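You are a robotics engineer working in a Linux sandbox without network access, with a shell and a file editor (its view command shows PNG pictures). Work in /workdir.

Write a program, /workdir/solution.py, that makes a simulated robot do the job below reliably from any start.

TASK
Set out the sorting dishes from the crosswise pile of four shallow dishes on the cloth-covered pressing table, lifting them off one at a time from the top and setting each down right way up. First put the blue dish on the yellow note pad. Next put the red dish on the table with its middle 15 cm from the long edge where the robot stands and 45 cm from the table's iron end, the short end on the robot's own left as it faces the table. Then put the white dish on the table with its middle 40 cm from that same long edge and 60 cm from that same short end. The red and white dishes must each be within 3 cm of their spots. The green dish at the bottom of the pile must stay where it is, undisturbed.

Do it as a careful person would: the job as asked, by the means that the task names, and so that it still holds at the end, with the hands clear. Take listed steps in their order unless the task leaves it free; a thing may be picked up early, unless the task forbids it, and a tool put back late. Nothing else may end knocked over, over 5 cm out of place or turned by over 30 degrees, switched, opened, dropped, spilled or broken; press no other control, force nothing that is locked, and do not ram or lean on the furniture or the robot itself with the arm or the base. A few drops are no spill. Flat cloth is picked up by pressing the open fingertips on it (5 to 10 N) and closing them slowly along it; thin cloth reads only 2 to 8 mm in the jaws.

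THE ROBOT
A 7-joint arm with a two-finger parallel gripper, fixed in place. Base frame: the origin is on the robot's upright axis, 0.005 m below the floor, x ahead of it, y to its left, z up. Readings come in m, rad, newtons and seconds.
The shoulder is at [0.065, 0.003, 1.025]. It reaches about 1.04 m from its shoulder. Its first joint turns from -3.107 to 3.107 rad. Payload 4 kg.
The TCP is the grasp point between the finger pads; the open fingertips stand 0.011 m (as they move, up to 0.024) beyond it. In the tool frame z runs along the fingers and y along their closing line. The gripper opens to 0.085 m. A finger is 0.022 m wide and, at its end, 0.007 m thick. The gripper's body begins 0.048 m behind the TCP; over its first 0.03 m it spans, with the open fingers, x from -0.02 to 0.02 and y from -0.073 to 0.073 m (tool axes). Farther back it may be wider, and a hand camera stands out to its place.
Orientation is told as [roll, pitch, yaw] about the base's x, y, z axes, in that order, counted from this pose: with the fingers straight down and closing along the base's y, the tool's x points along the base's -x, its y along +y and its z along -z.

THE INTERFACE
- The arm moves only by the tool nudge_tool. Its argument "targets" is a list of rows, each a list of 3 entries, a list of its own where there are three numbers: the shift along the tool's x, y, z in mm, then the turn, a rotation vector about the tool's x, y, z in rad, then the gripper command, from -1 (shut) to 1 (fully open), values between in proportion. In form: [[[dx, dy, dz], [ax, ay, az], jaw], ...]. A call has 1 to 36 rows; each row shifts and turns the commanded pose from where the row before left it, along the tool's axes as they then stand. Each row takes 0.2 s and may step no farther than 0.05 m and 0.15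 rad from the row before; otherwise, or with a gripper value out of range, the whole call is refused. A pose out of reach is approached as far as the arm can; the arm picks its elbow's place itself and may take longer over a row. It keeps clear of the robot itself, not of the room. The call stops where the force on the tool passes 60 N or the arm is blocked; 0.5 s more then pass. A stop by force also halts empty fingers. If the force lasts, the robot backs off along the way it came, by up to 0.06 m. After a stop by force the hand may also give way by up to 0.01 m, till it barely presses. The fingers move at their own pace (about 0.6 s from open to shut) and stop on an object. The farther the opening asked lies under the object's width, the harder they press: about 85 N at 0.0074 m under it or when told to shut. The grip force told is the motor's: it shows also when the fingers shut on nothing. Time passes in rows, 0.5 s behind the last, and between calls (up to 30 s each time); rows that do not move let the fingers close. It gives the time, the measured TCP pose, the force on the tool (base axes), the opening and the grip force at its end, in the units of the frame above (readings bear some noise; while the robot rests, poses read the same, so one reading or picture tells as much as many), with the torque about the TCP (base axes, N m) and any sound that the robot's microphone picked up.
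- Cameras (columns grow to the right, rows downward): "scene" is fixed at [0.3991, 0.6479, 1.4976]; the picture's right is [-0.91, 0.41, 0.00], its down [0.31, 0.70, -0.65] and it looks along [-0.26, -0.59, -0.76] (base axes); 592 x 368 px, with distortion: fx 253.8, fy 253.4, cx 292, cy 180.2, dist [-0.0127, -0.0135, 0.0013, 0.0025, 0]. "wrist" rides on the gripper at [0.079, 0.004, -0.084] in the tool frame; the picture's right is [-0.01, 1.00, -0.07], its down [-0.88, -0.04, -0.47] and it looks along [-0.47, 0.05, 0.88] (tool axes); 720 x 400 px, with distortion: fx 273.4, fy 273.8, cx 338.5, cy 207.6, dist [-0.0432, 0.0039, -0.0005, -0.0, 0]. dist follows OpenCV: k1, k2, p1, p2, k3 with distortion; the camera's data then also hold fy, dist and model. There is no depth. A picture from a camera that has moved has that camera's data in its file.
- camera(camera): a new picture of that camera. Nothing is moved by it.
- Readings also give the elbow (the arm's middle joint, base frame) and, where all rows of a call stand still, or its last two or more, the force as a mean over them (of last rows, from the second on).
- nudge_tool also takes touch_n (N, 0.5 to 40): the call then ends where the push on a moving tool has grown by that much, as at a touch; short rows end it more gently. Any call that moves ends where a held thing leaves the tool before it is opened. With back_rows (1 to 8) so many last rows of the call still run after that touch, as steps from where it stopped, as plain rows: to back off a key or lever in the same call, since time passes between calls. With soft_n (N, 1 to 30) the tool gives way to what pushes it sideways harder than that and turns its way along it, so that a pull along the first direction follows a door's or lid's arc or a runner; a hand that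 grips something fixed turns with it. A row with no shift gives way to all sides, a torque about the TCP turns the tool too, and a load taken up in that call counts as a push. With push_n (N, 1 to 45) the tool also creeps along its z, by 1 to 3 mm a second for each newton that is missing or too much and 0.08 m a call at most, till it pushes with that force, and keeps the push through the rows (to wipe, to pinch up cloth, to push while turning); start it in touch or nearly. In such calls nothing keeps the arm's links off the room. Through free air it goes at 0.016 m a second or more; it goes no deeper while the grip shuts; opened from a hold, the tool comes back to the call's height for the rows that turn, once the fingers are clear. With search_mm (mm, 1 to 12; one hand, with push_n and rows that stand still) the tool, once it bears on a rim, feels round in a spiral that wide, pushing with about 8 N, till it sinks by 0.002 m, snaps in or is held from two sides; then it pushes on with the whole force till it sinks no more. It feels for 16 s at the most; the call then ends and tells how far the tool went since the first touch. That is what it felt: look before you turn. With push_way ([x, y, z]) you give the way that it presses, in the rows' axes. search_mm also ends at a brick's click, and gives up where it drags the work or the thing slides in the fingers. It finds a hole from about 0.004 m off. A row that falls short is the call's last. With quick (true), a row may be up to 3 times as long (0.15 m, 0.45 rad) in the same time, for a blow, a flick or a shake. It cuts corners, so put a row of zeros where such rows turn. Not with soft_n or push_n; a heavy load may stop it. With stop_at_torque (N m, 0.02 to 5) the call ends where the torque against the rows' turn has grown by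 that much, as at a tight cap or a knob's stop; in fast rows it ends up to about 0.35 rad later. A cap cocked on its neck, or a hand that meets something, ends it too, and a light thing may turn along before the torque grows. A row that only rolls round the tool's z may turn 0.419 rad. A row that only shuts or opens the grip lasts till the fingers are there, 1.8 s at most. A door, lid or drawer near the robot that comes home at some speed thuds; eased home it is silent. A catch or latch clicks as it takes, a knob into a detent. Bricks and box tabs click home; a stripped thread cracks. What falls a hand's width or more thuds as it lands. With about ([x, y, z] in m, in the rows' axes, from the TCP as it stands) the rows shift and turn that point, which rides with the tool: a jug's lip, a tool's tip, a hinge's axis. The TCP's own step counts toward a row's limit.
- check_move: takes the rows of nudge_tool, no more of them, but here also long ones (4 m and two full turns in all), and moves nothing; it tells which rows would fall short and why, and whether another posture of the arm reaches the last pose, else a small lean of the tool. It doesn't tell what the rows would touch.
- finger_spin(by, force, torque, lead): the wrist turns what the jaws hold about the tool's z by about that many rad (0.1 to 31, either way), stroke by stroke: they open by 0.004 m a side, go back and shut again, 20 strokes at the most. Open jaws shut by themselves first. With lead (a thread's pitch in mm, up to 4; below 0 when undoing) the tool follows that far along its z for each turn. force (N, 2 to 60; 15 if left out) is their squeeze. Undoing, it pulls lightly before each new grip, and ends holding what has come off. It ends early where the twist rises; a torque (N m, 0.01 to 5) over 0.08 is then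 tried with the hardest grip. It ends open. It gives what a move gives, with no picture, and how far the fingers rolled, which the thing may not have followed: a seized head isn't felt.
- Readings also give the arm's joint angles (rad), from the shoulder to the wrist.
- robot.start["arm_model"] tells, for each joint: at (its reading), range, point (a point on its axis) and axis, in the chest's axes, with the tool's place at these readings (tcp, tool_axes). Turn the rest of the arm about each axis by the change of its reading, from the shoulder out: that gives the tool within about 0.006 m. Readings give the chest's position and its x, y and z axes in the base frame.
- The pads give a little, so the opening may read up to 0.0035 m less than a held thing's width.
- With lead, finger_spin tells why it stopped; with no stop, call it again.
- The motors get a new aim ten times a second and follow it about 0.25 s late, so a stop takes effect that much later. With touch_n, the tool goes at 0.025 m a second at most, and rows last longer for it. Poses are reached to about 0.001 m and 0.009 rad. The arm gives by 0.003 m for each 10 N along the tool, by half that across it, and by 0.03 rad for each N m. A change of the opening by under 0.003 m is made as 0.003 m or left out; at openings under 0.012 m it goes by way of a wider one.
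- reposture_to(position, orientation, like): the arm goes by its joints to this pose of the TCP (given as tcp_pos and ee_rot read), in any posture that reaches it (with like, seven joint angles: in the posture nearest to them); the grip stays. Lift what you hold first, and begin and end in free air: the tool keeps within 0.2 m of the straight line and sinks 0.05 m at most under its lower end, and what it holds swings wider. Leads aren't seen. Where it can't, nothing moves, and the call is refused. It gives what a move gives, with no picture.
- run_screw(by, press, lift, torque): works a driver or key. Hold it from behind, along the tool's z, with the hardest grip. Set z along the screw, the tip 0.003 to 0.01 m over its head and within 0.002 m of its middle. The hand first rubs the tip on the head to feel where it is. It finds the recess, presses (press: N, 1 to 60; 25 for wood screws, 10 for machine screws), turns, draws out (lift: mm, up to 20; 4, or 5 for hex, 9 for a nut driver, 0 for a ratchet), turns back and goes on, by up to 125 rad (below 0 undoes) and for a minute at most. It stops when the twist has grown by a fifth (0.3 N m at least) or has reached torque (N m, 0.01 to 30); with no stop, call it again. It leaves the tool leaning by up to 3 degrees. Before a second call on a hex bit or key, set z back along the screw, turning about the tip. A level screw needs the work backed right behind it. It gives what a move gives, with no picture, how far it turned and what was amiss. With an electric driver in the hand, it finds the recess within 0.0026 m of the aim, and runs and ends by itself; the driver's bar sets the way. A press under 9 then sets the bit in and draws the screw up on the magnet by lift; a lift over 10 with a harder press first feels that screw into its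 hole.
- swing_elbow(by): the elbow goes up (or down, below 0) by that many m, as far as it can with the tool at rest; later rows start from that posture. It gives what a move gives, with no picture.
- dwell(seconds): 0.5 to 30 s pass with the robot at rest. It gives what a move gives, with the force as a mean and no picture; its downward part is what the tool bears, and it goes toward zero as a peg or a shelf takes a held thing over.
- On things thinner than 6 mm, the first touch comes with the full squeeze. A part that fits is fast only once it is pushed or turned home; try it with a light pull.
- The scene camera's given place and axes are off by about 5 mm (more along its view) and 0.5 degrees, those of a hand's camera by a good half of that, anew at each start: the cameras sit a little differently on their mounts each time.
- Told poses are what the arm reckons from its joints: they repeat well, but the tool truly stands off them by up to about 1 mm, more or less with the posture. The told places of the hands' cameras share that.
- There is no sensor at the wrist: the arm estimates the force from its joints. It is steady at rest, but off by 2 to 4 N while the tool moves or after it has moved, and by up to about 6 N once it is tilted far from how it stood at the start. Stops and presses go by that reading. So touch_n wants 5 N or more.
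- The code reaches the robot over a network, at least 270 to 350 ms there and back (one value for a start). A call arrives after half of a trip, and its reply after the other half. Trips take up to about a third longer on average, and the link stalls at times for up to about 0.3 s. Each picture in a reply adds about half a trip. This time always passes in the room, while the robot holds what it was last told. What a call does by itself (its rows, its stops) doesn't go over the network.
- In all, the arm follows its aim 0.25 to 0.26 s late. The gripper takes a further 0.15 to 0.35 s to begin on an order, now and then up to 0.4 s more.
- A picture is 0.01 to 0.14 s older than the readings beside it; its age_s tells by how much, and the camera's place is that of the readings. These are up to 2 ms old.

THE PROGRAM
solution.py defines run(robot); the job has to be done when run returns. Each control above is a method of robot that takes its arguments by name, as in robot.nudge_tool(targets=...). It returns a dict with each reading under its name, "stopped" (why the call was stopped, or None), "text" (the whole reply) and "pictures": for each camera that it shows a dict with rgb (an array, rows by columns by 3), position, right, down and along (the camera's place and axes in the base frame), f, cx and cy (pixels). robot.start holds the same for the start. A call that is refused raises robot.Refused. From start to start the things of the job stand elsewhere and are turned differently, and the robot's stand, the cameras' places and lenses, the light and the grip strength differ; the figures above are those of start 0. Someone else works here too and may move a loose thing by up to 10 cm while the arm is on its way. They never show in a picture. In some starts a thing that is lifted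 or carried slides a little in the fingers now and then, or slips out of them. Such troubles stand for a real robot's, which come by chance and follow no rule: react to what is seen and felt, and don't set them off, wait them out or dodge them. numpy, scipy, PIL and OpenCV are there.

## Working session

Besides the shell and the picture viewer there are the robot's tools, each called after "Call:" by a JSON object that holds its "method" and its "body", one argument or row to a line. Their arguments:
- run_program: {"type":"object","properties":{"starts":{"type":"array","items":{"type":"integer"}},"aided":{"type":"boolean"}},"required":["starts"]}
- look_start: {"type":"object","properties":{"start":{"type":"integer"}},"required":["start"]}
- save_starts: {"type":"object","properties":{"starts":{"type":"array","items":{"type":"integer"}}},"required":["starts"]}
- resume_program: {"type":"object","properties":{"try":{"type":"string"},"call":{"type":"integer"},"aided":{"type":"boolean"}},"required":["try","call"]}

Start 0 reads:
t: 0.0
tcp_pos: [0.3719, 0.0582, 1.1991]
ee_rot: [-0.003, -0.002, -0.002]
force: [0.0, 0.0, 0.0]
torque: [0.0, 0.0, 0.0]
width: 0.0852
gripper_force: 0.1
joint angles: [2.07, -0.414, 1.264, 1.375, 0.417, 1.874, 2.438]
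elbow: [0.147, -0.139, 1.4119]
chest position: [-0.0001, -0.0001, 1.0248]
chest axes: [[1.0, 0.0001, 0.0], [-0.0001, 1.0, 0.0], [0.0, 0.0, 1.0]]
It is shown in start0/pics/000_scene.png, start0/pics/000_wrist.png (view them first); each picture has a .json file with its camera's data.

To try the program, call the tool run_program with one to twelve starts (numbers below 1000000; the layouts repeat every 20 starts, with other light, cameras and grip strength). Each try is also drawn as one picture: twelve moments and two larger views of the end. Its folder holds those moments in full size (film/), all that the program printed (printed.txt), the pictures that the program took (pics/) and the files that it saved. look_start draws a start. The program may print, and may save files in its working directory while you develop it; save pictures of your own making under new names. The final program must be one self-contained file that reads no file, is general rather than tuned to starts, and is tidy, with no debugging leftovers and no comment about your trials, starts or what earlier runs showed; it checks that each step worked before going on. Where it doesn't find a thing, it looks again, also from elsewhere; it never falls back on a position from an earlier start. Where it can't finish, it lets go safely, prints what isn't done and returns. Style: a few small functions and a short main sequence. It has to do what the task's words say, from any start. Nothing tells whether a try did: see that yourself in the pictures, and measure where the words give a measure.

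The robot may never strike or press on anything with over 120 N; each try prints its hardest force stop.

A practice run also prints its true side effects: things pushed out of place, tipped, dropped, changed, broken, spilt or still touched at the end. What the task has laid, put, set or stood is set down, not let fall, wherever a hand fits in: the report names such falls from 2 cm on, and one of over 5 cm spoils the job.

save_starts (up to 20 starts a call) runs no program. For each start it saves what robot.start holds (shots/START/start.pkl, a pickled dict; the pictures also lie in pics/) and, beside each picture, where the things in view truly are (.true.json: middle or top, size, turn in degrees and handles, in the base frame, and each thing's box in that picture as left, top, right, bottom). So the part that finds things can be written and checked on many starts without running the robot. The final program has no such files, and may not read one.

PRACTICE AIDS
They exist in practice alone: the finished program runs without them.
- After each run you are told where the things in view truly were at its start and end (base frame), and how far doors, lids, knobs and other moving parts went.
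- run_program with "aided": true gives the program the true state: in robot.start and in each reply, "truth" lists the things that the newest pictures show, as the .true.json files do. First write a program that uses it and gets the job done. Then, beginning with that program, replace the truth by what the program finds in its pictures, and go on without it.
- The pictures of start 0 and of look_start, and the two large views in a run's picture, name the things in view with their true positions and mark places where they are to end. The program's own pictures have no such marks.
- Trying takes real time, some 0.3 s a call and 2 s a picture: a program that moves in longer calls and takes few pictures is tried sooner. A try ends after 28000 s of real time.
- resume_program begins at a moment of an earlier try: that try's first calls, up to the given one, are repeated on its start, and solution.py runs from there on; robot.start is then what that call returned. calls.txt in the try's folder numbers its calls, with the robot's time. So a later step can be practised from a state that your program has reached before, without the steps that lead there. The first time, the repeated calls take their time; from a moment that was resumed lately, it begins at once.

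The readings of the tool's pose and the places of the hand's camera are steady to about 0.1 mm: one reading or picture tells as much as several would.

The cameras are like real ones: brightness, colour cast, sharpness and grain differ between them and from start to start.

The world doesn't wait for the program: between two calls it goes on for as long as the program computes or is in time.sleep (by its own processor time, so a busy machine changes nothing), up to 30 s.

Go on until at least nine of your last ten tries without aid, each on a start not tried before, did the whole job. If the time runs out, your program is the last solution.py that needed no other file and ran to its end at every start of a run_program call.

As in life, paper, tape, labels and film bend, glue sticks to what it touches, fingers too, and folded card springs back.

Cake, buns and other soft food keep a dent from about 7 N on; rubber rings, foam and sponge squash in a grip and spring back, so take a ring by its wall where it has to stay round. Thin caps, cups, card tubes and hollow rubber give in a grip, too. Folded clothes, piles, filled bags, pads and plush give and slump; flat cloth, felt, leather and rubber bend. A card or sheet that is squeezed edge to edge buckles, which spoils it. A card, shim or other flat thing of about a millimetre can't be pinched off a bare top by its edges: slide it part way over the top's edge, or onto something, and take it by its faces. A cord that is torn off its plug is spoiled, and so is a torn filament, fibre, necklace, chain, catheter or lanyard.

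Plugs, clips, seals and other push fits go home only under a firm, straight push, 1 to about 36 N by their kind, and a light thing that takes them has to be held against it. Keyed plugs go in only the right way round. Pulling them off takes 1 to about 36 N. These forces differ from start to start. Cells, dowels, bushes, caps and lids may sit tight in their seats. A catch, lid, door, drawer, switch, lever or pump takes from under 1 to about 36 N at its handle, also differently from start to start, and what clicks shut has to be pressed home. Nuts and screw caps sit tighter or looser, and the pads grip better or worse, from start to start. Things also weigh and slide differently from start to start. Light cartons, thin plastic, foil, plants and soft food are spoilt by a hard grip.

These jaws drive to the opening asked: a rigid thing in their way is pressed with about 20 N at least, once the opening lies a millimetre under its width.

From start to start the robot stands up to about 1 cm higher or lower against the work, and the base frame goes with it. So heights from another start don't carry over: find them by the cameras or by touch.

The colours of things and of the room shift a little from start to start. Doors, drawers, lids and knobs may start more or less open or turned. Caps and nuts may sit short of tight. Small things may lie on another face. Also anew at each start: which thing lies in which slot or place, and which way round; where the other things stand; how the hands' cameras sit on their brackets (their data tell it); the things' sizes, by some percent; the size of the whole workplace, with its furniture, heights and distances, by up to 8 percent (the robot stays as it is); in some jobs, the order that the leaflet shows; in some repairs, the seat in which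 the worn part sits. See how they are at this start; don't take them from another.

```bash
cd /workdir; ls -laR . | head -50; cat start0/pics/*.json; nproc; python3 -c "import cv2,scipy,numpy;print(cv2.__version__,scipy.__version__,numpy.__version__)"
```

```text
.:
total 16
drwxr-xr-x  4 agent agent 4096 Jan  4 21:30 .
drwxr-xr-x 22 root  root  4096 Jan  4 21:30 ..
drwxr-xr-x  2 agent agent 4096 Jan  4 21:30 pics
drwxr-xr-x  3 agent agent 4096 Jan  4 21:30 start0

./pics:
total 8
drwxr-xr-x 2 agent agent 4096 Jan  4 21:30 .
drwxr-xr-x 4 agent agent 4096 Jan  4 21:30 ..

./start0:
total 12
drwxr-xr-x 3 agent agent 4096 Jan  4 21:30 .
drwxr-xr-x 4 agent agent 4096 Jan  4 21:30 ..
drwxr-xr-x 2 agent agent 4096 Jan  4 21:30 pics

./start0/pics:
total 712
drwxr-xr-x 2 agent agent   4096 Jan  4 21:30 .
drwxr-xr-x 3 agent agent   4096 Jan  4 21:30 ..
-rw-r--r-- 1 agent agent    277 Jan  1  1970 000_scene.json
-rw-r--r-- 1 agent agent 347525 Jan  1  1970 000_scene.png
-rw-r--r-- 1 agent agent    274 Jan  1  1970 000_wrist.json
-rw-r--r-- 1 agent agent 362815 Jan  1  1970 000_wrist.png
{"position": [0.3991, 0.6479, 1.4976], "right": [-0.9136, 0.4067, 0.0], "down": [0.3095, 0.6954, -0.6485], "along": [-0.2637, -0.5925, -0.7612], "f": 253.8, "cx": 292.0, "cy": 180.2, "fy": 253.4, "dist": [-0.0127, -0.0135, 0.0013, 0.0025, 0], "model": "radial", "age_s": 0.091}{"position": [0.2924, 0.0637, 1.2828], "right": [0.0142, 0.998, 0.0617], "down": [0.8807, -0.0418, 0.4718], "along": [0.4734, 0.0476, -0.8796], "f": 273.4, "cx": 338.5, "cy": 207.6, "fy": 273.8, "dist": [-0.0432, 0.0039, -0.0005, -0.0, 0], "model": "radial", "age_s": 0.098}2
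4.12.0 1.16.1 2.3.5
```

View /workdir/start0/pics/000_scene.png

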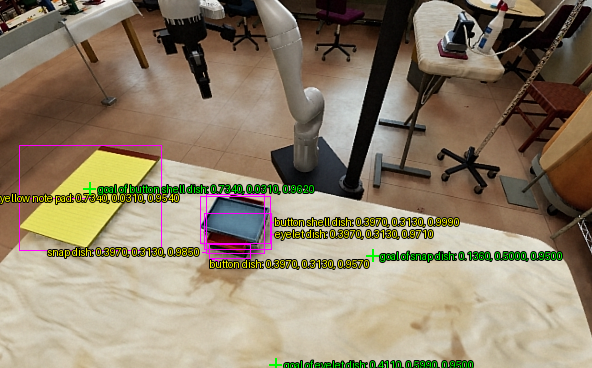

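View /workdir/start0/pics/000_wrist.png

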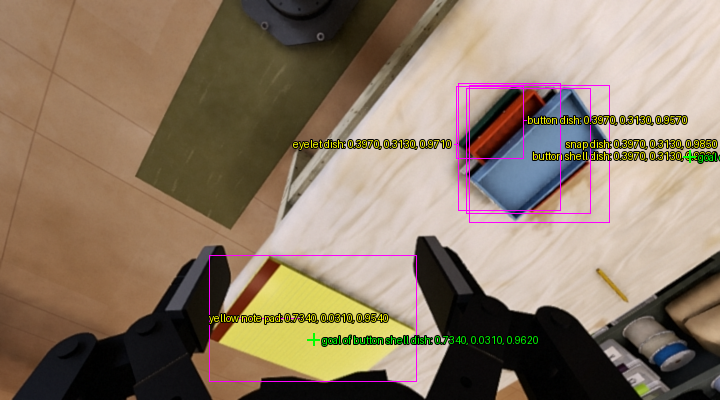

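Call:
{"method": "save_starts", "body": {
  "starts": [0,1,2,3,4,5,6,7,8,9,10,11,12,13,14,15,16,17,18,19]
}}

```text
shots/0: start.pkl, pics/000_scene.true.json, pics/000_wrist.true.json
shots/1: start.pkl, pics/000_scene.true.json, pics/000_wrist.true.json
shots/2: start.pkl, pics/000_scene.true.json, pics/000_wrist.true.json
shots/3: start.pkl, pics/000_scene.true.json, pics/000_wrist.true.json
shots/4: start.pkl, pics/000_scene.true.json, pics/000_wrist.true.json
shots/5: start.pkl, pics/000_scene.true.json, pics/000_wrist.true.json
shots/6: start.pkl, pics/000_scene.true.json, pics/000_wrist.true.json
shots/7: start.pkl, pics/000_scene.true.json, pics/000_wrist.true.json
shots/8: start.pkl, pics/000_scene.true.json, pics/000_wrist.true.json
shots/9: start.pkl, pics/000_scene.true.json, pics/000_wrist.true.json
shots/10: start.pkl, pics/000_scene.true.json, pics/000_wrist.true.json
shots/11: start.pkl, pics/000_scene.true.json, pics/000_wrist.true.json
shots/12: start.pkl, pics/000_scene.true.json, pics/000_wrist.true.json
shots/13: start.pkl, pics/000_scene.true.json, pics/000_wrist.true.json
shots/14: start.pkl, pics/000_scene.true.json, pics/000_wrist.true.json
shots/15: start.pkl, pics/000_scene.true.json, pics/000_wrist.true.json
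shots/16: start.pkl, pics/000_scene.true.json, pics/000_wrist.true.json
shots/17: start.pkl, pics/000_scene.true.json, pics/000_wrist.true.json
shots/18: start.pkl, pics/000_scene.true.json, pics/000_wrist.true.json
shots/19: start.pkl, pics/000_scene.true.json, pics/000_wrist.true.json
```

Call:
{"method": "look_start", "body": {
  "start": 1
}}

```text
t: 0.0
tcp_pos: [0.3376, 0.1643, 1.1984]
ee_rot: [0.002, 0.004, -0.002]
force: [0.0, 0.0, 0.0]
torque: [0.0, 0.0, 0.0]
width: 0.0853
gripper_force: 0.0
joint angles: [0.501, 0.037, -0.03, 1.333, -0.002, 1.773, 2.609]
elbow: [0.076, 0.0031, 1.4449]
chest position: [0.0001, -0.0, 1.0247]
chest axes: [[1.0, 0.0, 0.0], [0.0, 1.0, 0.0], [0.0, 0.0, 1.0]]
pictures: runs/002_start1/pics/000_scene.png, runs/002_start1/pics/000_wrist.png
```

```bash
cd /workdir; ls shots/0 shots/0/pics; cat shots/0/pics/*.true.json; python3 -c "
import pickle
d=pickle.load(open('shots/0/start.pkl','rb'))
for k,v in d.items():
    if k=='pictures':
        for c,p in v.items(): print(c,{a:(b if a!='rgb' else b.shape) for a,b in p.items()})
    else: print(k,v)
"
```

```text
shots/0:
pics
start.pkl

shots/0/pics:
000_scene.json
000_scene.png
000_scene.true.json
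000_wrist.json
000_wrist.png
000_wrist.true.json
{"time_s": 0.0, "things": [{"name": "button shell dish", "centre": [0.397, 0.313, 0.999], "size": [0.134, 0.089, 0.014], "yaw": 141.0, "tilt": 0, "foot_top_z": [0.992, 1.006], "box": [200, 196, 270, 243]}, {"name": "yellow note pad", "centre": [0.734, 0.031, 0.954], "size": [0.315, 0.22, 0.008], "yaw": 52.0, "tilt": 0, "foot_top_z": [0.95, 0.959], "box": [19, 145, 161, 250]}, {"name": "snap dish", "centre": [0.397, 0.313, 0.985], "size": [0.134, 0.089, 0.014], "yaw": 51.0, "tilt": 0, "foot_top_z": [0.978, 0.992], "box": [206, 194, 264, 253]}, {"name": "pressing table top", "top": [0.414, 0.524, 0.95], "size": [0.66, 1.26], "yaw": 51.0}, {"name": "eyelet dish", "centre": [0.397, 0.313, 0.971], "size": [0.134, 0.089, 0.014], "yaw": 141.0, "tilt": 0, "foot_top_z": [0.964, 0.978], "box": [204, 213, 271, 249]}, {"name": "button dish", "centre": [0.397, 0.313, 0.957], "size": [0.134, 0.089, 0.014], "yaw": 51.0, "tilt": 0, "foot_top_z": [0.95, 0.964], "box": [209, 244, 250, 258]}]}{"time_s": 0.0, "things": [{"name": "button shell dish", "centre": [0.397, 0.313, 0.999], "size": [0.134, 0.089, 0.014], "yaw": 141.0, "tilt": 0, "foot_top_z": [0.992, 1.006], "box": [469, 85, 609, 222]}, {"name": "yellow note pad", "centre": [0.734, 0.031, 0.954], "size": [0.315, 0.22, 0.008], "yaw": 52.0, "tilt": 0, "foot_top_z": [0.95, 0.959], "box": [209, 255, 416, 381]}, {"name": "snap dish", "centre": [0.397, 0.313, 0.985], "size": [0.134, 0.089, 0.014], "yaw": 51.0, "tilt": 0, "foot_top_z": [0.978, 0.992], "box": [466, 88, 590, 213]}, {"name": "pressing table top", "top": [0.414, 0.524, 0.95], "size": [0.66, 1.26], "yaw": 51.0}, {"name": "eyelet dish", "centre": [0.397, 0.313, 0.971], "size": [0.134, 0.089, 0.014], "yaw": 141.0, "tilt": 0, "foot_top_z":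 [0.964, 0.978], "box": [458, 83, 560, 210]}, {"name": "button dish", "centre": [0.397, 0.313, 0.957], "size": [0.134, 0.089, 0.014], "yaw": 51.0, "tilt": 0, "foot_top_z": [0.95, 0.964], "box": [456, 86, 523, 158]}]}stopped None
text t: 0.0
tcp_pos: [0.3719, 0.0582, 1.1991]
ee_rot: [-0.003, -0.002, -0.002]
force: [0.0, 0.0, 0.0]
torque: [0.0, 0.0, 0.0]
width: 0.0852
gripper_force: 0.1
joint angles: [2.07, -0.414, 1.264, 1.375, 0.417, 1.874, 2.438]
elbow: [0.147, -0.139, 1.4119]
chest position: [-0.0001, -0.0001, 1.0248]
chest axes: [[1.0, 0.0001, 0.0], [-0.0001, 1.0, 0.0], [0.0, 0.0, 1.0]]
t 0.0
tcp_pos [0.3719, 0.0582, 1.1991]
ee_rot [-0.003, -0.002, -0.002]
force [0.0, 0.0, 0.0]
torque [0.0, 0.0, 0.0]
width 0.0852
gripper_force 0.1
joint angles [2.07, -0.414, 1.264, 1.375, 0.417, 1.874, 2.438]
elbow [0.147, -0.139, 1.4119]
chest position [-0.0001, -0.0001, 1.0248]
chest axes [[1.0, 0.0001, 0.0], [-0.0001, 1.0, 0.0], [0.0, 0.0, 1.0]]
scene {'position': array([0.3991, 0.6479, 1.4976]), 'right': array([-0.9136,  0.4067,  0.    ]), 'down': array([ 0.3095,  0.6954, -0.6485]), 'along': array([-0.2637, -0.5925, -0.7612]), 'f': 253.8, 'cx': 292.0, 'cy': 180.2, 'fy': 253.4, 'dist': array([-0.0127, -0.0135,  0.0013,  0.0025,  0.    ]), 'model': 'radial', 'age_s': 0.091, 'rgb': (368, 592, 3)}
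wrist {'position': array([0.2924, 0.0637, 1.2828]), 'right': array([0.0142, 0.998 , 0.0617]), 'down': array([ 0.8807, -0.0418,  0.4718]), 'along': array([ 0.4734,  0.0476, -0.8796]), 'f': 273.4, 'cx': 338.5, 'cy': 207.6, 'fy': 273.8, 'dist': array([-0.0432,  0.0039, -0.0005, -0.    ,  0.    ]), 'model': 'radial', 'age_s': 0.098, 'rgb': (400, 720, 3)}
arm_model {'at': [2.06926, -0.41399, 1.26275, 1.37497, 0.41678, 1.87413, 2.43822], 'range': [[-3.05433, 3.05433], [-2.19911, 2.19911], [-3.05433, 3.05433], [0.03491, 2.53073], [-3.05433, 3.05433], [-2.04204, 2.04204], [-3.05433, 3.05433]], 'point': [[0.06, 0.0, -0.1284], [0.0647, 0.0026, 0.0], [0.1108, -0.0687, 0.1926], [0.1469, -0.1391, 0.3877], [0.2943, -0.0065, 0.4522], [0.3713, 0.0591, 0.4837], [0.3715, 0.0586, 0.3163]], 'axis': [[0.0, 0.0, 1.0], [-0.8783, -0.4781, 0.0], [-0.1923, 0.3533, -0.9155], [-0.6834, 0.6214, 0.3833], [-0.7283, -0.6172, -0.2978], [-0.6457, 0.7636, -0.0035], [-0.0016, 0.0032, 1.0]], 'slides': [False, False, False, False, False, False, False], 'tcp': [0.3717, 0.0582, 0.1742], 'tool_axes': [[-1.0, 0.0014, -0.0016], [0.0014, 1.0, -0.0032], [0.0016, -0.0032, -1.0]]}
```

```bash
cd /workdir; mkdir -p tmp; cat > mont.py <<'E'
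import cv2,numpy as np,pickle
for cam,cols,n in (('scene',3,12),('wrist',3,12)):
  for k in range(2):
    ims=[]
    for s in range(k*n,min(20,(k+1)*n)):
        d=pickle.load(open(f'shots/{s}/start.pkl','rb'))
        im=d['pictures'][cam]['rgb'][...,::-1].copy()
        cv2.putText(im,str(s),(5,25),0,0.8,(0,255,0),2)
        ims.append(im)
    while len(ims)%cols: ims.append(ims[0]*0)
    cv2.imwrite(f'tmp/m_{cam}{k}.png',np.vstack([np.hstack(ims[i:i+cols]) for i in range(0,len(ims),cols)]))
E
python3 mont.py
```

```text
(no output)
```

View /workdir/tmp/m_scene0.png

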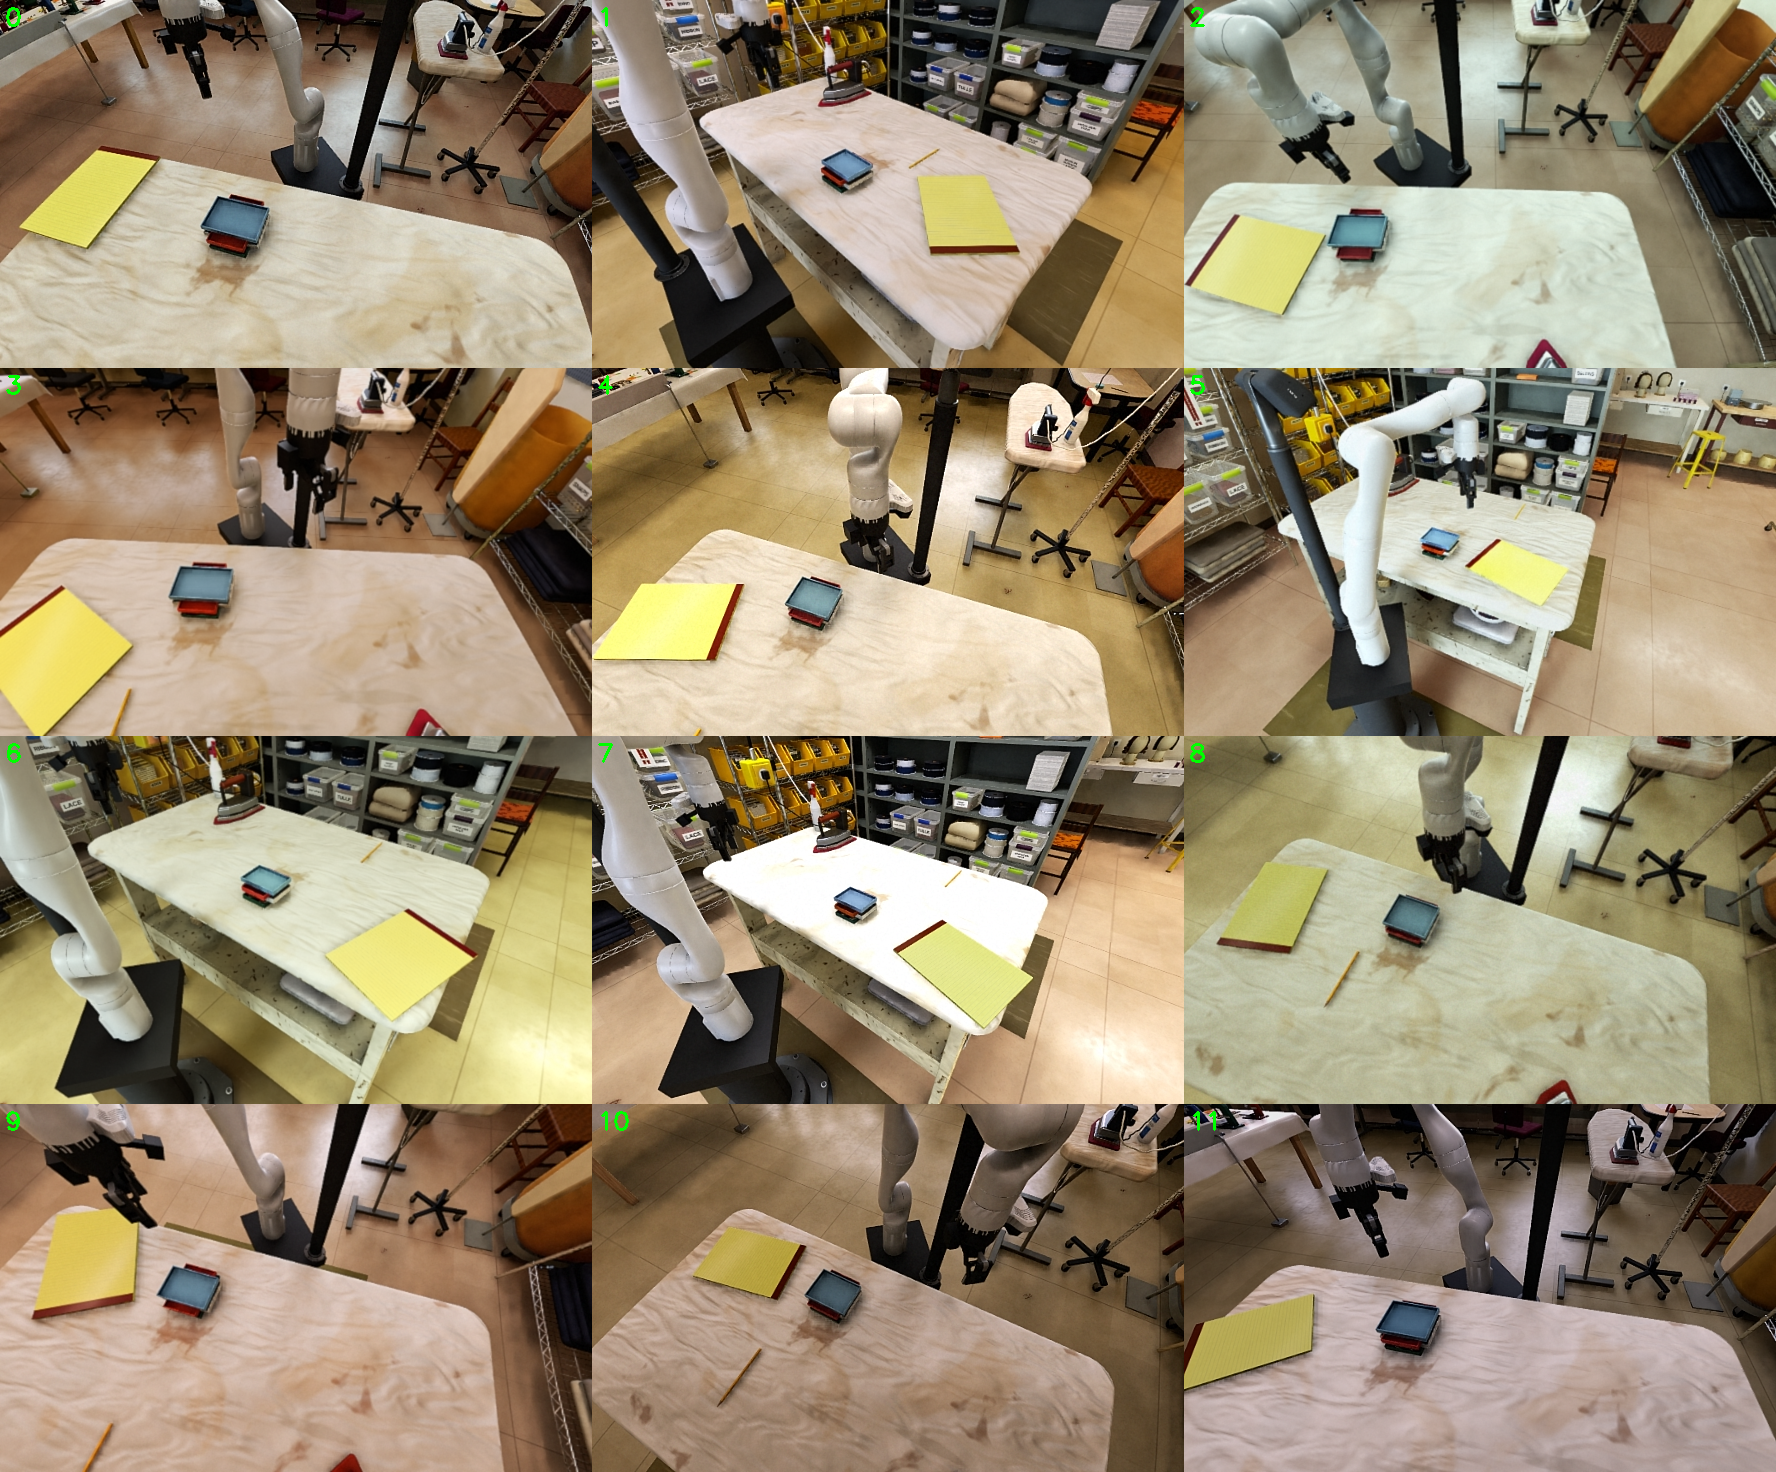

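View /workdir/tmp/m_wrist0.png

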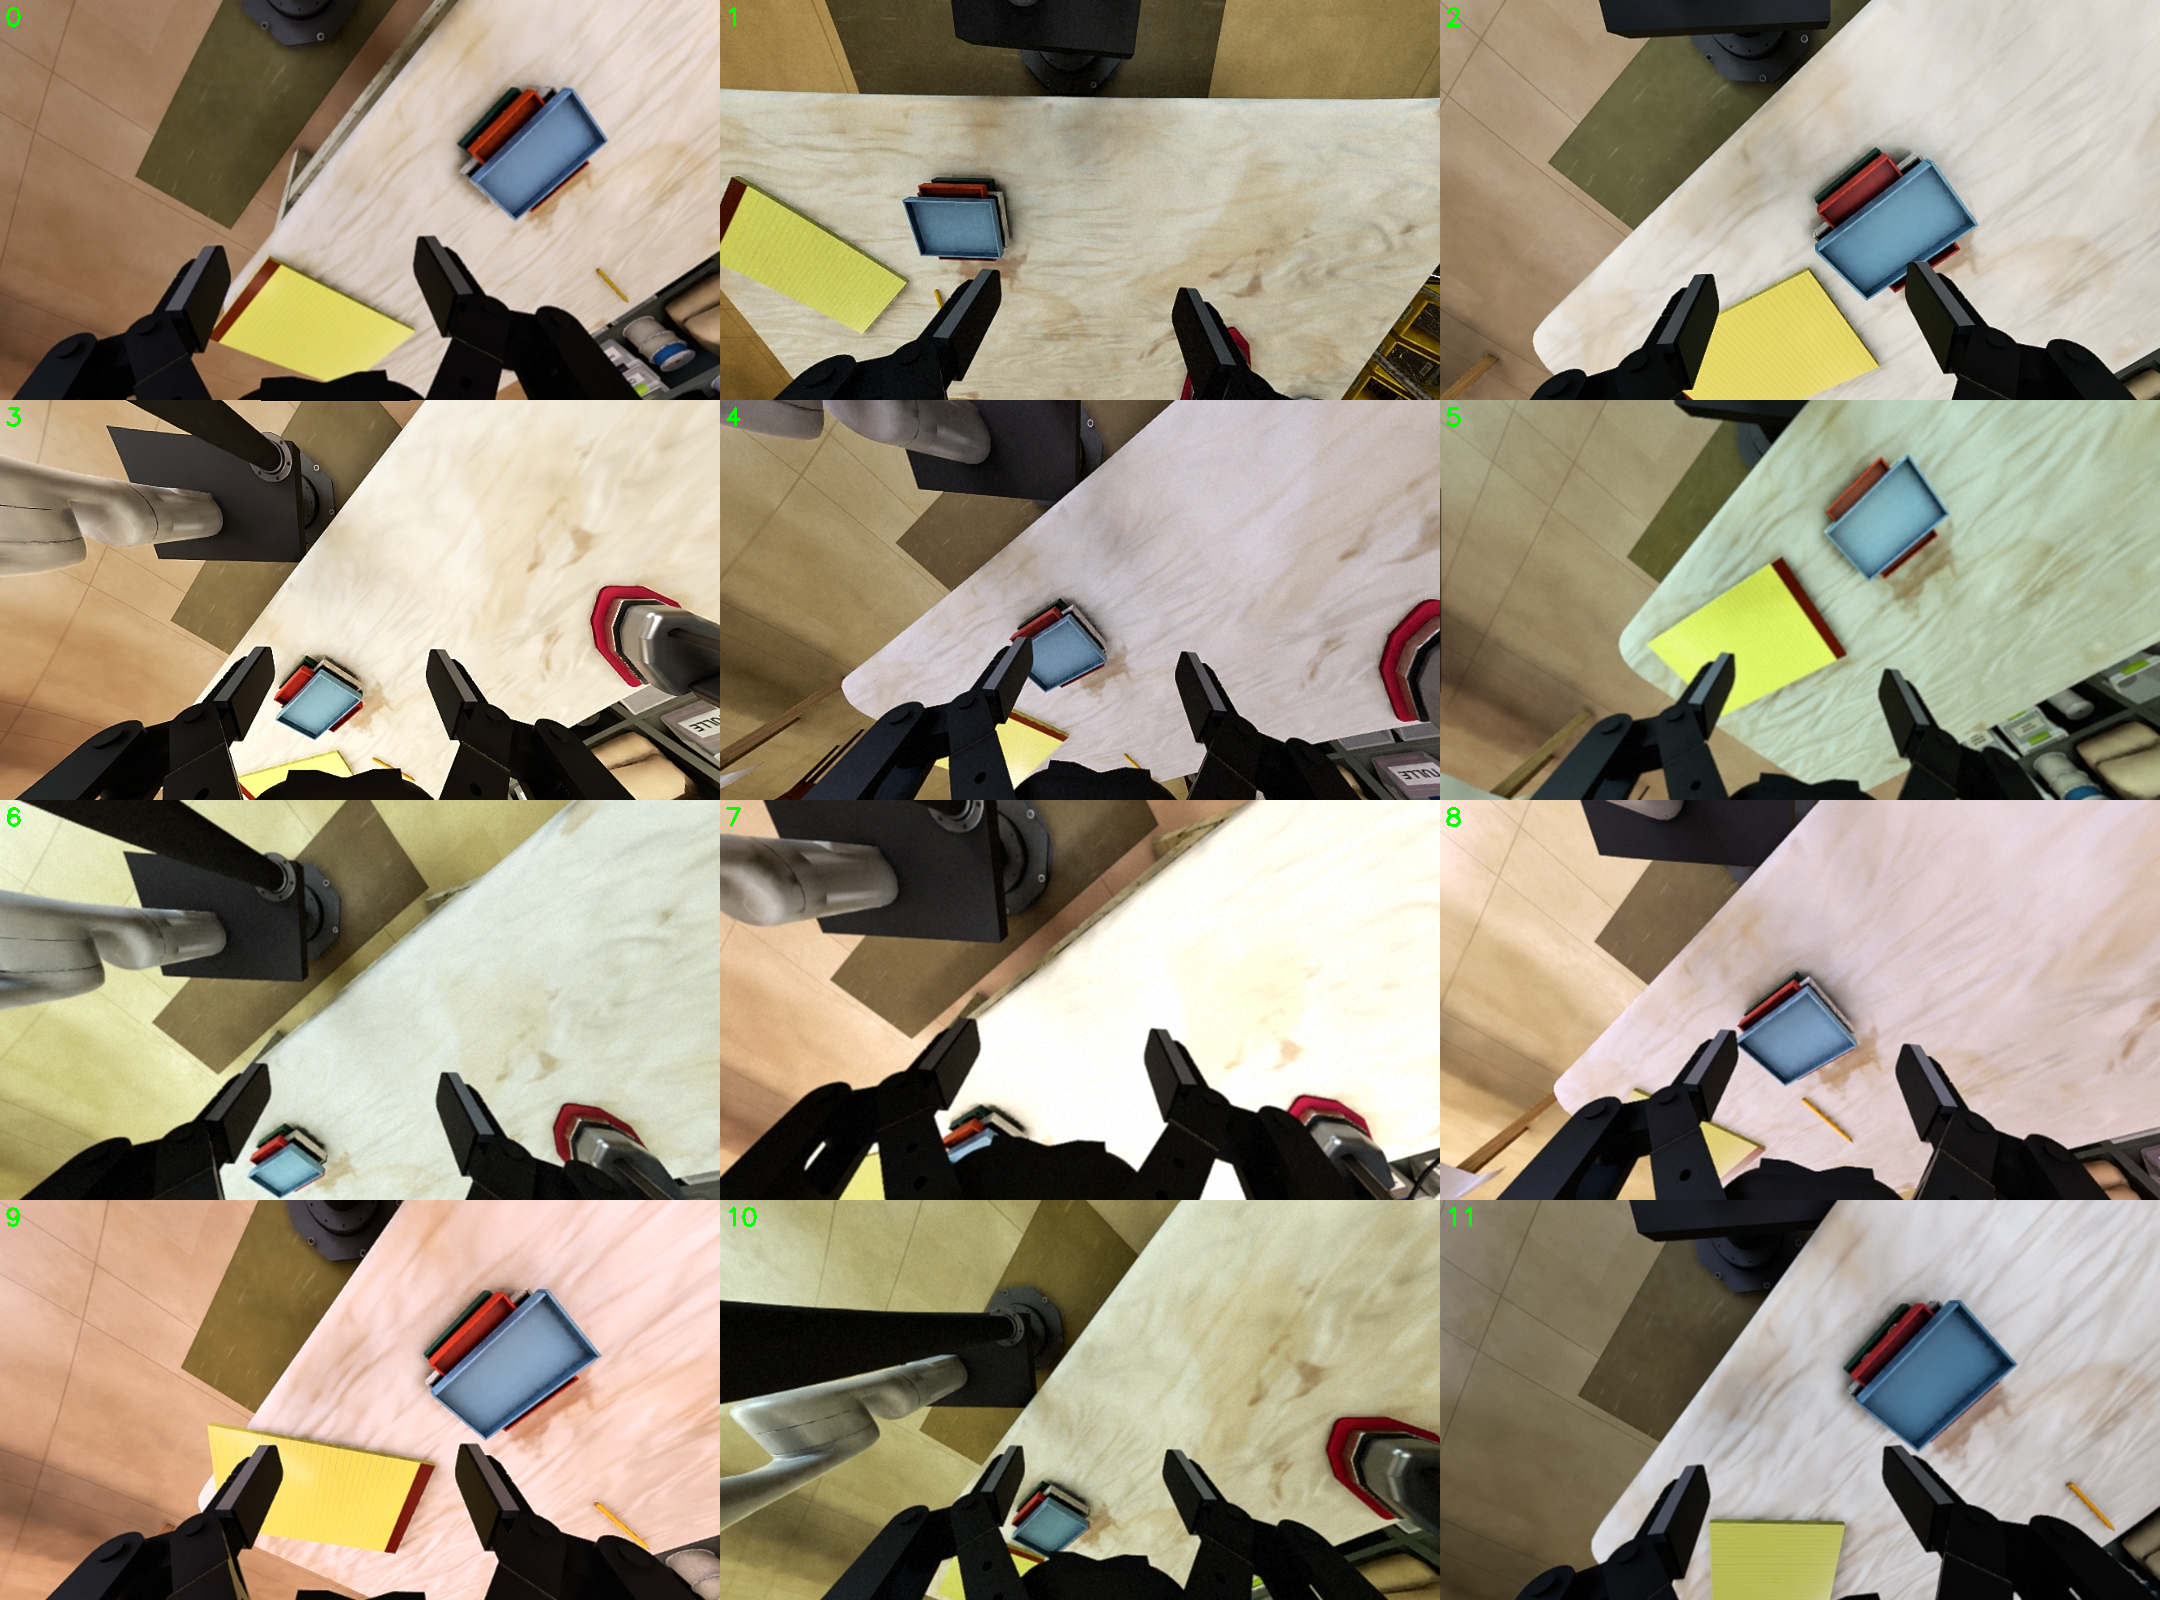

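View /workdir/tmp/m_scene1.png

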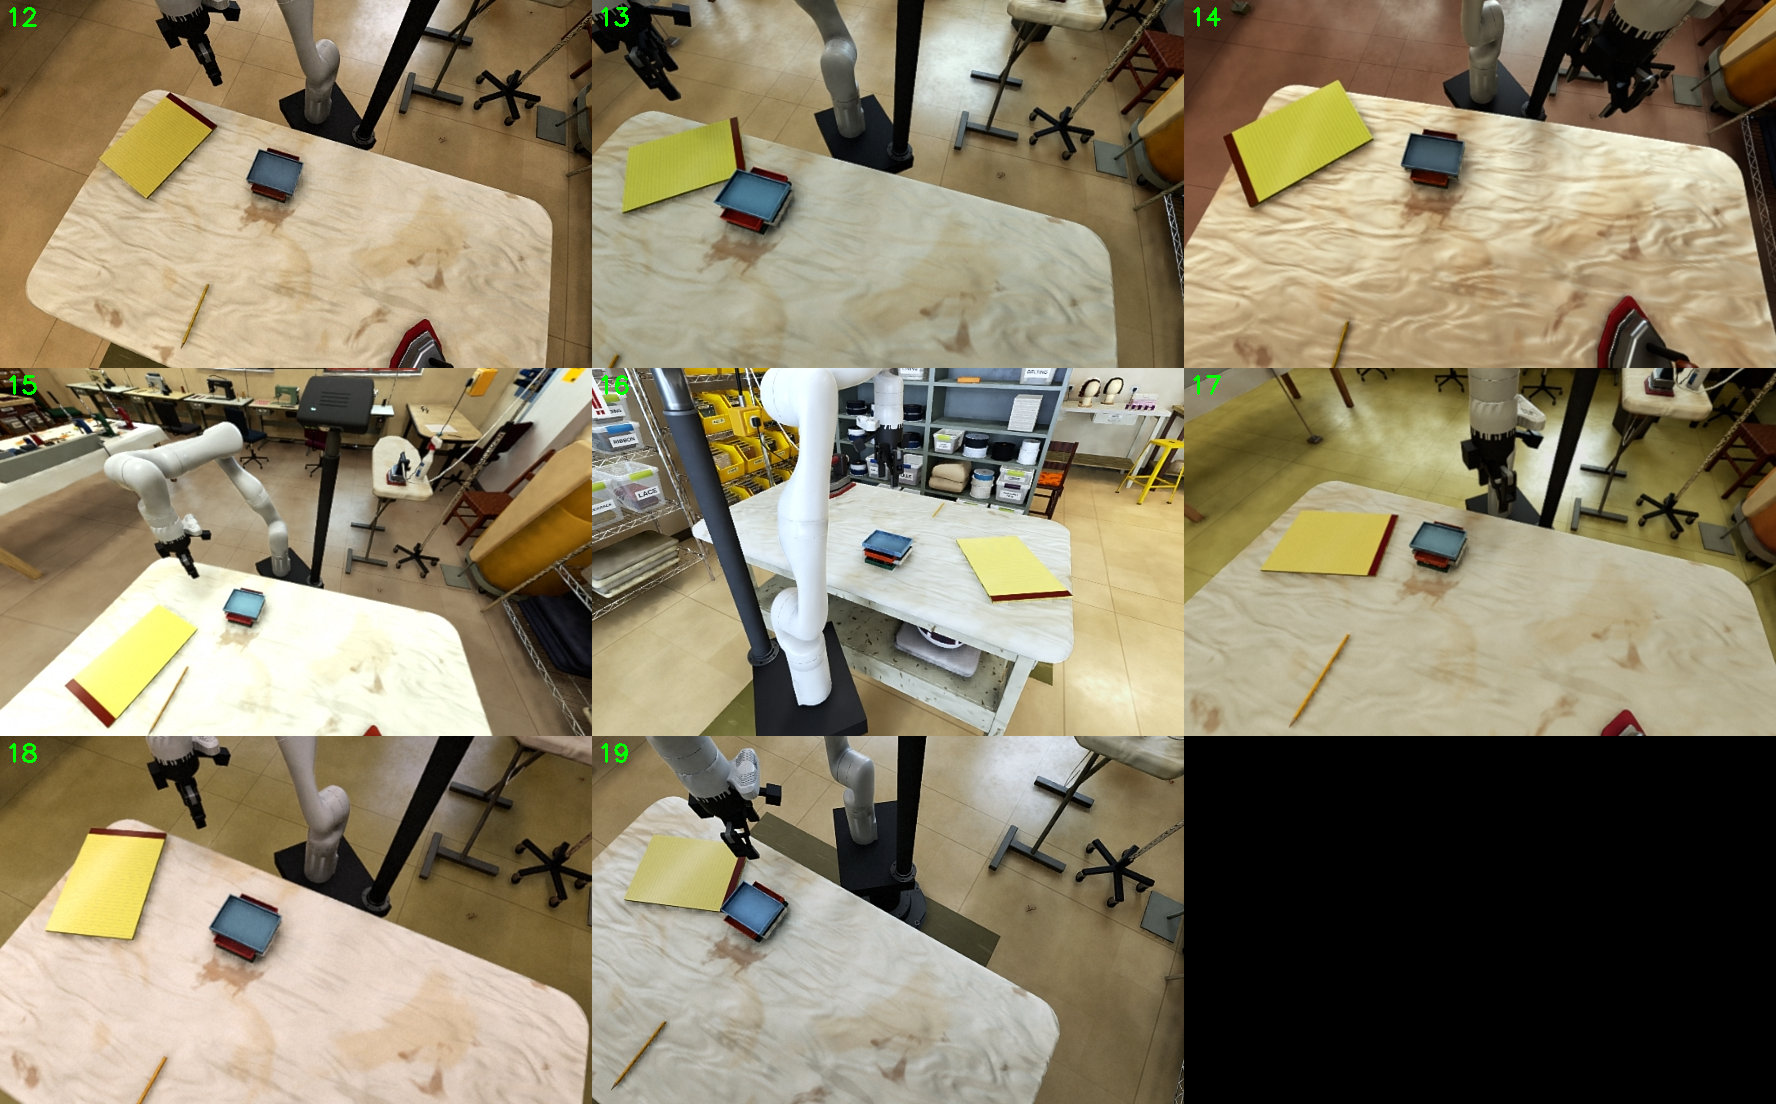

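```bash
cd /workdir; cat > tab.py <<'E'
import json,pickle,numpy as np
np.set_printoptions(precision=3,suppress=True)
for s in range(20):
    T={}
    for c in('scene','wrist'):
        for t in json.load(open(f'shots/{s}/pics/000_{c}.true.json'))['things']: T[t['name']]=t
    d=pickle.load(open(f'shots/{s}/start.pkl','rb'))
    tb=T['pressing table top'];a=np.radians(tb['yaw']);u=np.array([np.cos(a),np.sin(a)]);c=np.array(tb['top'][:2])
    if u@c<0:u=-u
    v=np.array([-u[1],u[0]])
    o=c-u*tb['size'][0]/2+v*tb['size'][1]/2
    f=lambda p:np.array([(np.array(p[:2])-o)@u,-(np.array(p[:2])-o)@v])
    b=T['button shell dish'];p=T['yellow note pad']
    print(s,'tab',tb['top'],tb['size'],tb['yaw'],'corner',o,'base',f([0,0]),'| pile',b['centre'],f(b['centre']),b['size'],b['yaw'],'| pad',p['centre'][:2],f(p['centre']),p['size'],p['yaw'])
    print('    tcp',d['tcp_pos'],'q',d['joint angles'],'cam',d['pictures']['scene']['position'],'red',o+.15*u-.45*v,'white',o+.4*u-.6*v,[ (k,f(t.get('centre',t.get('top'))),t.get('foot_top_z')) for k,t in T.items() if 'dish' not in k and 'pad' not in k and 'table top' not in k])
E
python3 tab.py
```

```text
0 tab [0.414, 0.524, 0.95] [0.66, 1.26] 51.0 corner [-0.283  0.664] base [-0.338  0.638] | pile [0.397, 0.313, 0.999] [0.155 0.75 ] [0.134, 0.089, 0.014] 141.0 | pad [0.734, 0.031] [0.148 1.189] [0.315, 0.22, 0.008] 52.0
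    tcp [0.3719, 0.0582, 1.1991] q [2.07, -0.414, 1.264, 1.375, 0.417, 1.874, 2.438] cam [0.399 0.648 1.498] red [0.161 0.497] white [0.435 0.597] []
1 tab [0.602, 0.103, 0.936] [0.66, 1.26] 4.0 corner [0.229 0.708] base [-0.278  0.691] | pile [0.437, -0.03, 0.985] [0.156 0.751] [0.122, 0.09, 0.014] 94.0 | pad [0.575, -0.338] [0.272 1.068] [0.283, 0.198, 0.008] 50.0
    tcp [0.3376, 0.1643, 1.1984] q [0.501, 0.037, -0.03, 1.333, -0.002, 1.773, 2.609] cam [ 0.052 -0.648  1.484] red [0.41 0.27] white [0.67  0.138] []
2 tab [0.459, 0.449, 0.952] [0.66, 1.26] 39.0 corner [-0.194  0.731] base [-0.309  0.69 ] | pile [0.398, 0.246, 1.0] [0.155 0.749] [0.135, 0.085, 0.014] 129.0 | pad [0.622, 0.081] [0.225 1.019] [0.291, 0.203, 0.008] 118.0
    tcp [0.3412, 0.1591, 1.1454] q [0.367, 0.024, -0.15, 1.517, 0.003, 1.6, 2.625] cam [0.399 0.649 1.659] red [0.206 0.476] white [0.495 0.516] []
3 tab [0.381, 0.505, 0.946] [0.66, 1.26] 51.0 corner [-0.316  0.645] base [-0.302  0.652] | pile [0.363, 0.293, 0.993] [0.154 0.749] [0.136, 0.088, 0.014] 141.0 | pad [0.699, 0.225] [0.313 1.053] [0.286, 0.2, 0.008] 112.0
    tcp [0.1226, 0.3556, 1.1819] q [1.424, 0.12, 0.037, 1.293, -0.005, 1.728, 1.754] cam [0.399 0.648 1.493] red [0.128 0.478] white [0.402 0.578] []
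4 tab [0.431, 0.436, 0.95] [0.66, 1.26] 40.0 corner [-0.227  0.706] base [-0.28   0.687] | pile [0.373, 0.232, 1.0] [0.154 0.749] [0.128, 0.093, 0.014] 130.0 | pad [0.732, 0.065] [0.322 1.108] [0.319, 0.224, 0.009] -31.0
    tcp [0.2235, 0.3027, 1.1668] q [1.089, 0.073, 0.021, 1.396, -0.002, 1.672, 2.072] cam [0.399 0.648 1.657] red [0.177 0.458] white [0.465 0.504] []
5 tab [0.361, 0.474, 0.946] [0.66, 1.26] 50.0 corner [-0.334  0.626] base [-0.265  0.658] | pile [0.341, 0.263, 0.994] [0.156 0.75 ] [0.125, 0.088, 0.014] 140.0 | pad [0.581, 0.077] [0.167 1.054] [0.302, 0.212, 0.008] -52.0
    tcp [0.4248, 0.1771, 1.1951] q [0.154, 0.267, -0.442, 1.093, 0.115, 1.805, 2.59] cam [ 0.221 -0.647  1.654] red [0.107 0.452] white [0.383 0.547] []
6 tab [0.509, 0.441, 0.949] [0.66, 1.26] 43.0 corner [-0.162  0.677] base [-0.343  0.605] | pile [0.462, 0.234, 0.998] [0.154 0.749] [0.12, 0.083, 0.014] 133.0 | pad [0.741, -0.077] [0.146 1.167] [0.296, 0.207, 0.008] -156.0
    tcp [0.0971, 0.3639, 1.1945] q [1.491, 0.134, 0.031, 1.237, -0.005, 1.766, 1.679] cam [ 0.401 -0.497  1.496] red [0.255 0.45 ] white [0.54  0.511] [('pearl button', array([0.114, 0.73 ]), [0.952, 0.957])]
7 tab [0.517, 0.43, 0.936] [0.66, 1.26] 41.0 corner [-0.145  0.689] base [-0.342  0.615] | pile [0.464, 0.224, 0.986] [0.155 0.751] [0.121, 0.083, 0.014] 131.0 | pad [0.702, -0.079] [0.136 1.136] [0.303, 0.212, 0.008] -64.0
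    tcp [0.1029, 0.362, 1.1304] q [1.417, 0.12, -0.037, 1.459, 0.003, 1.562, 1.686] cam [ 0.401 -0.497  1.483] red [0.263 0.448] white [0.55  0.499] [('pearl button', array([0.115, 0.77 ]), [0.939, 0.944])]
8 tab [0.403, 0.464, 0.943] [0.66, 1.26] 43.0 corner [-0.268  0.7  ] base [-0.281  0.695] | pile [0.356, 0.257, 0.99] [0.154 0.749] [0.121, 0.097, 0.014] 133.0 | pad [0.685, 0.027] [0.238 1.142] [0.282, 0.197, 0.008] -124.0
    tcp [0.2526, 0.2786, 1.136] q [0.916, 0.059, -0.049, 1.508, 0.003, 1.574, 2.176] cam [0.399 0.648 1.65 ] red [0.149 0.473] white [0.434 0.534] [('pencil', array([0.36, 0.85]), [0.943, 0.95])]
9 tab [0.4, 0.448, 0.949] [0.66, 1.26] 49.0 corner [-0.292  0.612] base [-0.271  0.622] | pile [0.375, 0.237, 0.997] [0.154 0.75 ] [0.125, 0.086, 0.014] 139.0 | pad [0.601, 0.011] [0.132 1.068] [0.319, 0.224, 0.009] -103.0
    tcp [0.3623, 0.1027, 1.1422] q [2.206, -0.492, 1.232, 1.567, 0.468, 1.73, 2.208] cam [0.22  0.499 1.495] red [0.146 0.43 ] white [0.423 0.521] []
10 tab [0.318, 0.515, 0.953] [0.66, 1.26] 52.0 corner [-0.382  0.643] base [-0.272  0.696] | pile [0.303, 0.303, 1.004] [0.154 0.749] [0.126, 0.096, 0.015] 142.0 | pad [0.556, 0.118] [0.164 1.062] [0.29, 0.203, 0.008] -27.0
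    tcp [0.0022, 0.3761, 1.1794] q [1.726, 0.166, 0.007, 1.248, -0.002, 1.728, 1.422] cam [0.22  0.648 1.66 ] red [0.065 0.484] white [0.337 0.589] []
11 tab [0.409, 0.441, 0.954] [0.66, 1.26] 46.0 corner [-0.273  0.641] base [-0.271  0.642] | pile [0.374, 0.232, 1.004] [0.155 0.75 ] [0.122, 0.09, 0.014] 136.0 | pad [0.724, 0.039] [0.26  1.136] [0.28, 0.196, 0.007] 171.0
    tcp [0.3658, 0.0881, 1.1366] q [-0.953, 0.332, -1.651, 1.532, 0.333, 1.632, 2.461] cam [0.399 0.648 1.502] red [0.154 0.437] white [0.436 0.512] []
12 tab [0.384, 0.451, 0.943] [0.66, 1.26] 43.0 corner [-0.287  0.687] base [-0.258  0.698] | pile [0.339, 0.244, 0.991] [0.156 0.751] [0.132, 0.095, 0.014] 133.0 | pad [0.6, -0.023] [0.165 1.124] [0.29, 0.203, 0.008] 25.0
    tcp [0.3754, 0.0272, 1.1899] q [2.011, -0.487, 1.201, 1.41, 0.475, 1.883, 2.45] cam [0.399 0.499 1.649] red [0.13 0.46] white [0.415 0.521] []
13 tab [0.404, 0.502, 0.938] [0.66, 1.26] 47.0 corner [-0.282  0.69 ] base [-0.313  0.677] | pile [0.372, 0.292, 0.984] [0.155 0.75 ] [0.133, 0.087, 0.013] 137.0 | pad [0.523, 0.091] [0.111 0.997] [0.284, 0.199, 0.008] -3.0
    tcp [0.4158, 0.0941, 1.154] q [-0.555, 0.267, -1.1, 1.349, 0.241, 1.665, 2.632] cam [0.219 0.648 1.485] red [0.15  0.493] white [0.43  0.574] []
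14 tab [0.393, 0.46, 0.947] [0.66, 1.26] 47.0 corner [-0.293  0.648] base [-0.274  0.656] | pile [0.362, 0.25, 0.995] [0.155 0.751] [0.132, 0.085, 0.014] 137.0 | pad [0.635, -0.003] [0.156 1.123] [0.324, 0.227, 0.009] -178.0
    tcp [0.0789, 0.368, 1.1403] q [1.497, 0.131, -0.021, 1.415, 0.002, 1.595, 1.623] cam [0.399 0.499 1.494] red [0.139 0.451] white [0.419 0.532] [('pearl button', array([0.115, 0.731]), [0.95, 0.955])]
15 tab [0.395, 0.441, 0.94] [0.66, 1.26] 42.0 corner [-0.272  0.688] base [-0.259  0.693] | pile [0.345, 0.234, 0.989] [0.154 0.75 ] [0.13, 0.094, 0.014] 132.0 | pad [0.701, 0.186] [0.387 1.024] [0.294, 0.206, 0.008] -152.0
    tcp [0.4477, 0.0979, 1.1338] q [-0.506, 0.394, -1.168, 1.321, 0.363, 1.651, 2.541] cam [0.399 0.648 1.647] red [0.141 0.454] white [0.427 0.51 ] [('pencil', array([0.464, 0.85 ]), [0.94, 0.947])]
16 tab [0.424, 0.428, 0.948] [0.66, 1.26] 40.0 corner [-0.234  0.698] base [-0.27   0.685] | pile [0.369, 0.223, 0.999] [0.156 0.752] [0.133, 0.095, 0.014] 130.0 | pad [0.684, 0.034] [0.276 1.099] [0.312, 0.219, 0.008] 73.0
    tcp [0.3743, 0.2409, 1.2012] q [0.63, 0.218, -0.03, 1.114, 0.007, 1.812, 2.484] cam [ 0.051 -0.497  1.496] red [0.17 0.45] white [0.458 0.496] [('pearl button', array([0.116, 0.772]), [0.951, 0.956])]
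17 tab [0.388, 0.456, 0.951] [0.66, 1.26] 48.0 corner [-0.301  0.632] base [-0.268  0.647] | pile [0.359, 0.246, 1.0] [0.155 0.749] [0.124, 0.084, 0.014] 138.0 | pad [0.616, 0.093] [0.213 1.042] [0.297, 0.208, 0.008] -28.0
    tcp [0.2321, 0.2964, 1.1451] q [1.033, 0.068, -0.009, 1.471, 0.0, 1.602, 2.1] cam [0.399 0.648 1.498] red [0.134 0.443] white [0.413 0.528] []
18 tab [0.421, 0.394, 0.94] [0.66, 1.26] 40.0 corner [-0.237  0.664] base [-0.246  0.661] | pile [0.364, 0.189, 0.987] [0.155 0.75 ] [0.134, 0.096, 0.013] 130.0 | pad [0.634, -0.094] [0.179 1.141] [0.316, 0.221, 0.008] 59.0
    tcp [0.375, -0.0353, 1.1333] q [1.868, -0.632, 1.131, 1.6, 0.583, 1.801, 2.464] cam [0.399 0.499 1.647] red [0.167 0.416] white [0.455 0.462] []
19 tab [0.369, 0.551, 0.936] [0.66, 1.26] 50.0 corner [-0.326  0.703] base [-0.329  0.702] | pile [0.349, 0.34, 0.986] [0.156 0.75 ] [0.122, 0.089, 0.014] 140.0 | pad [0.543, 0.186] [0.162 0.998] [0.29, 0.203, 0.008] -16.0
    tcp [0.2821, 0.2483, 1.1307] q [0.836, 0.045, 0.0, 1.541, 0.0, 1.555, 2.306] cam [0.05  0.649 1.643] red [0.115 0.529] white [0.391 0.624] []
```

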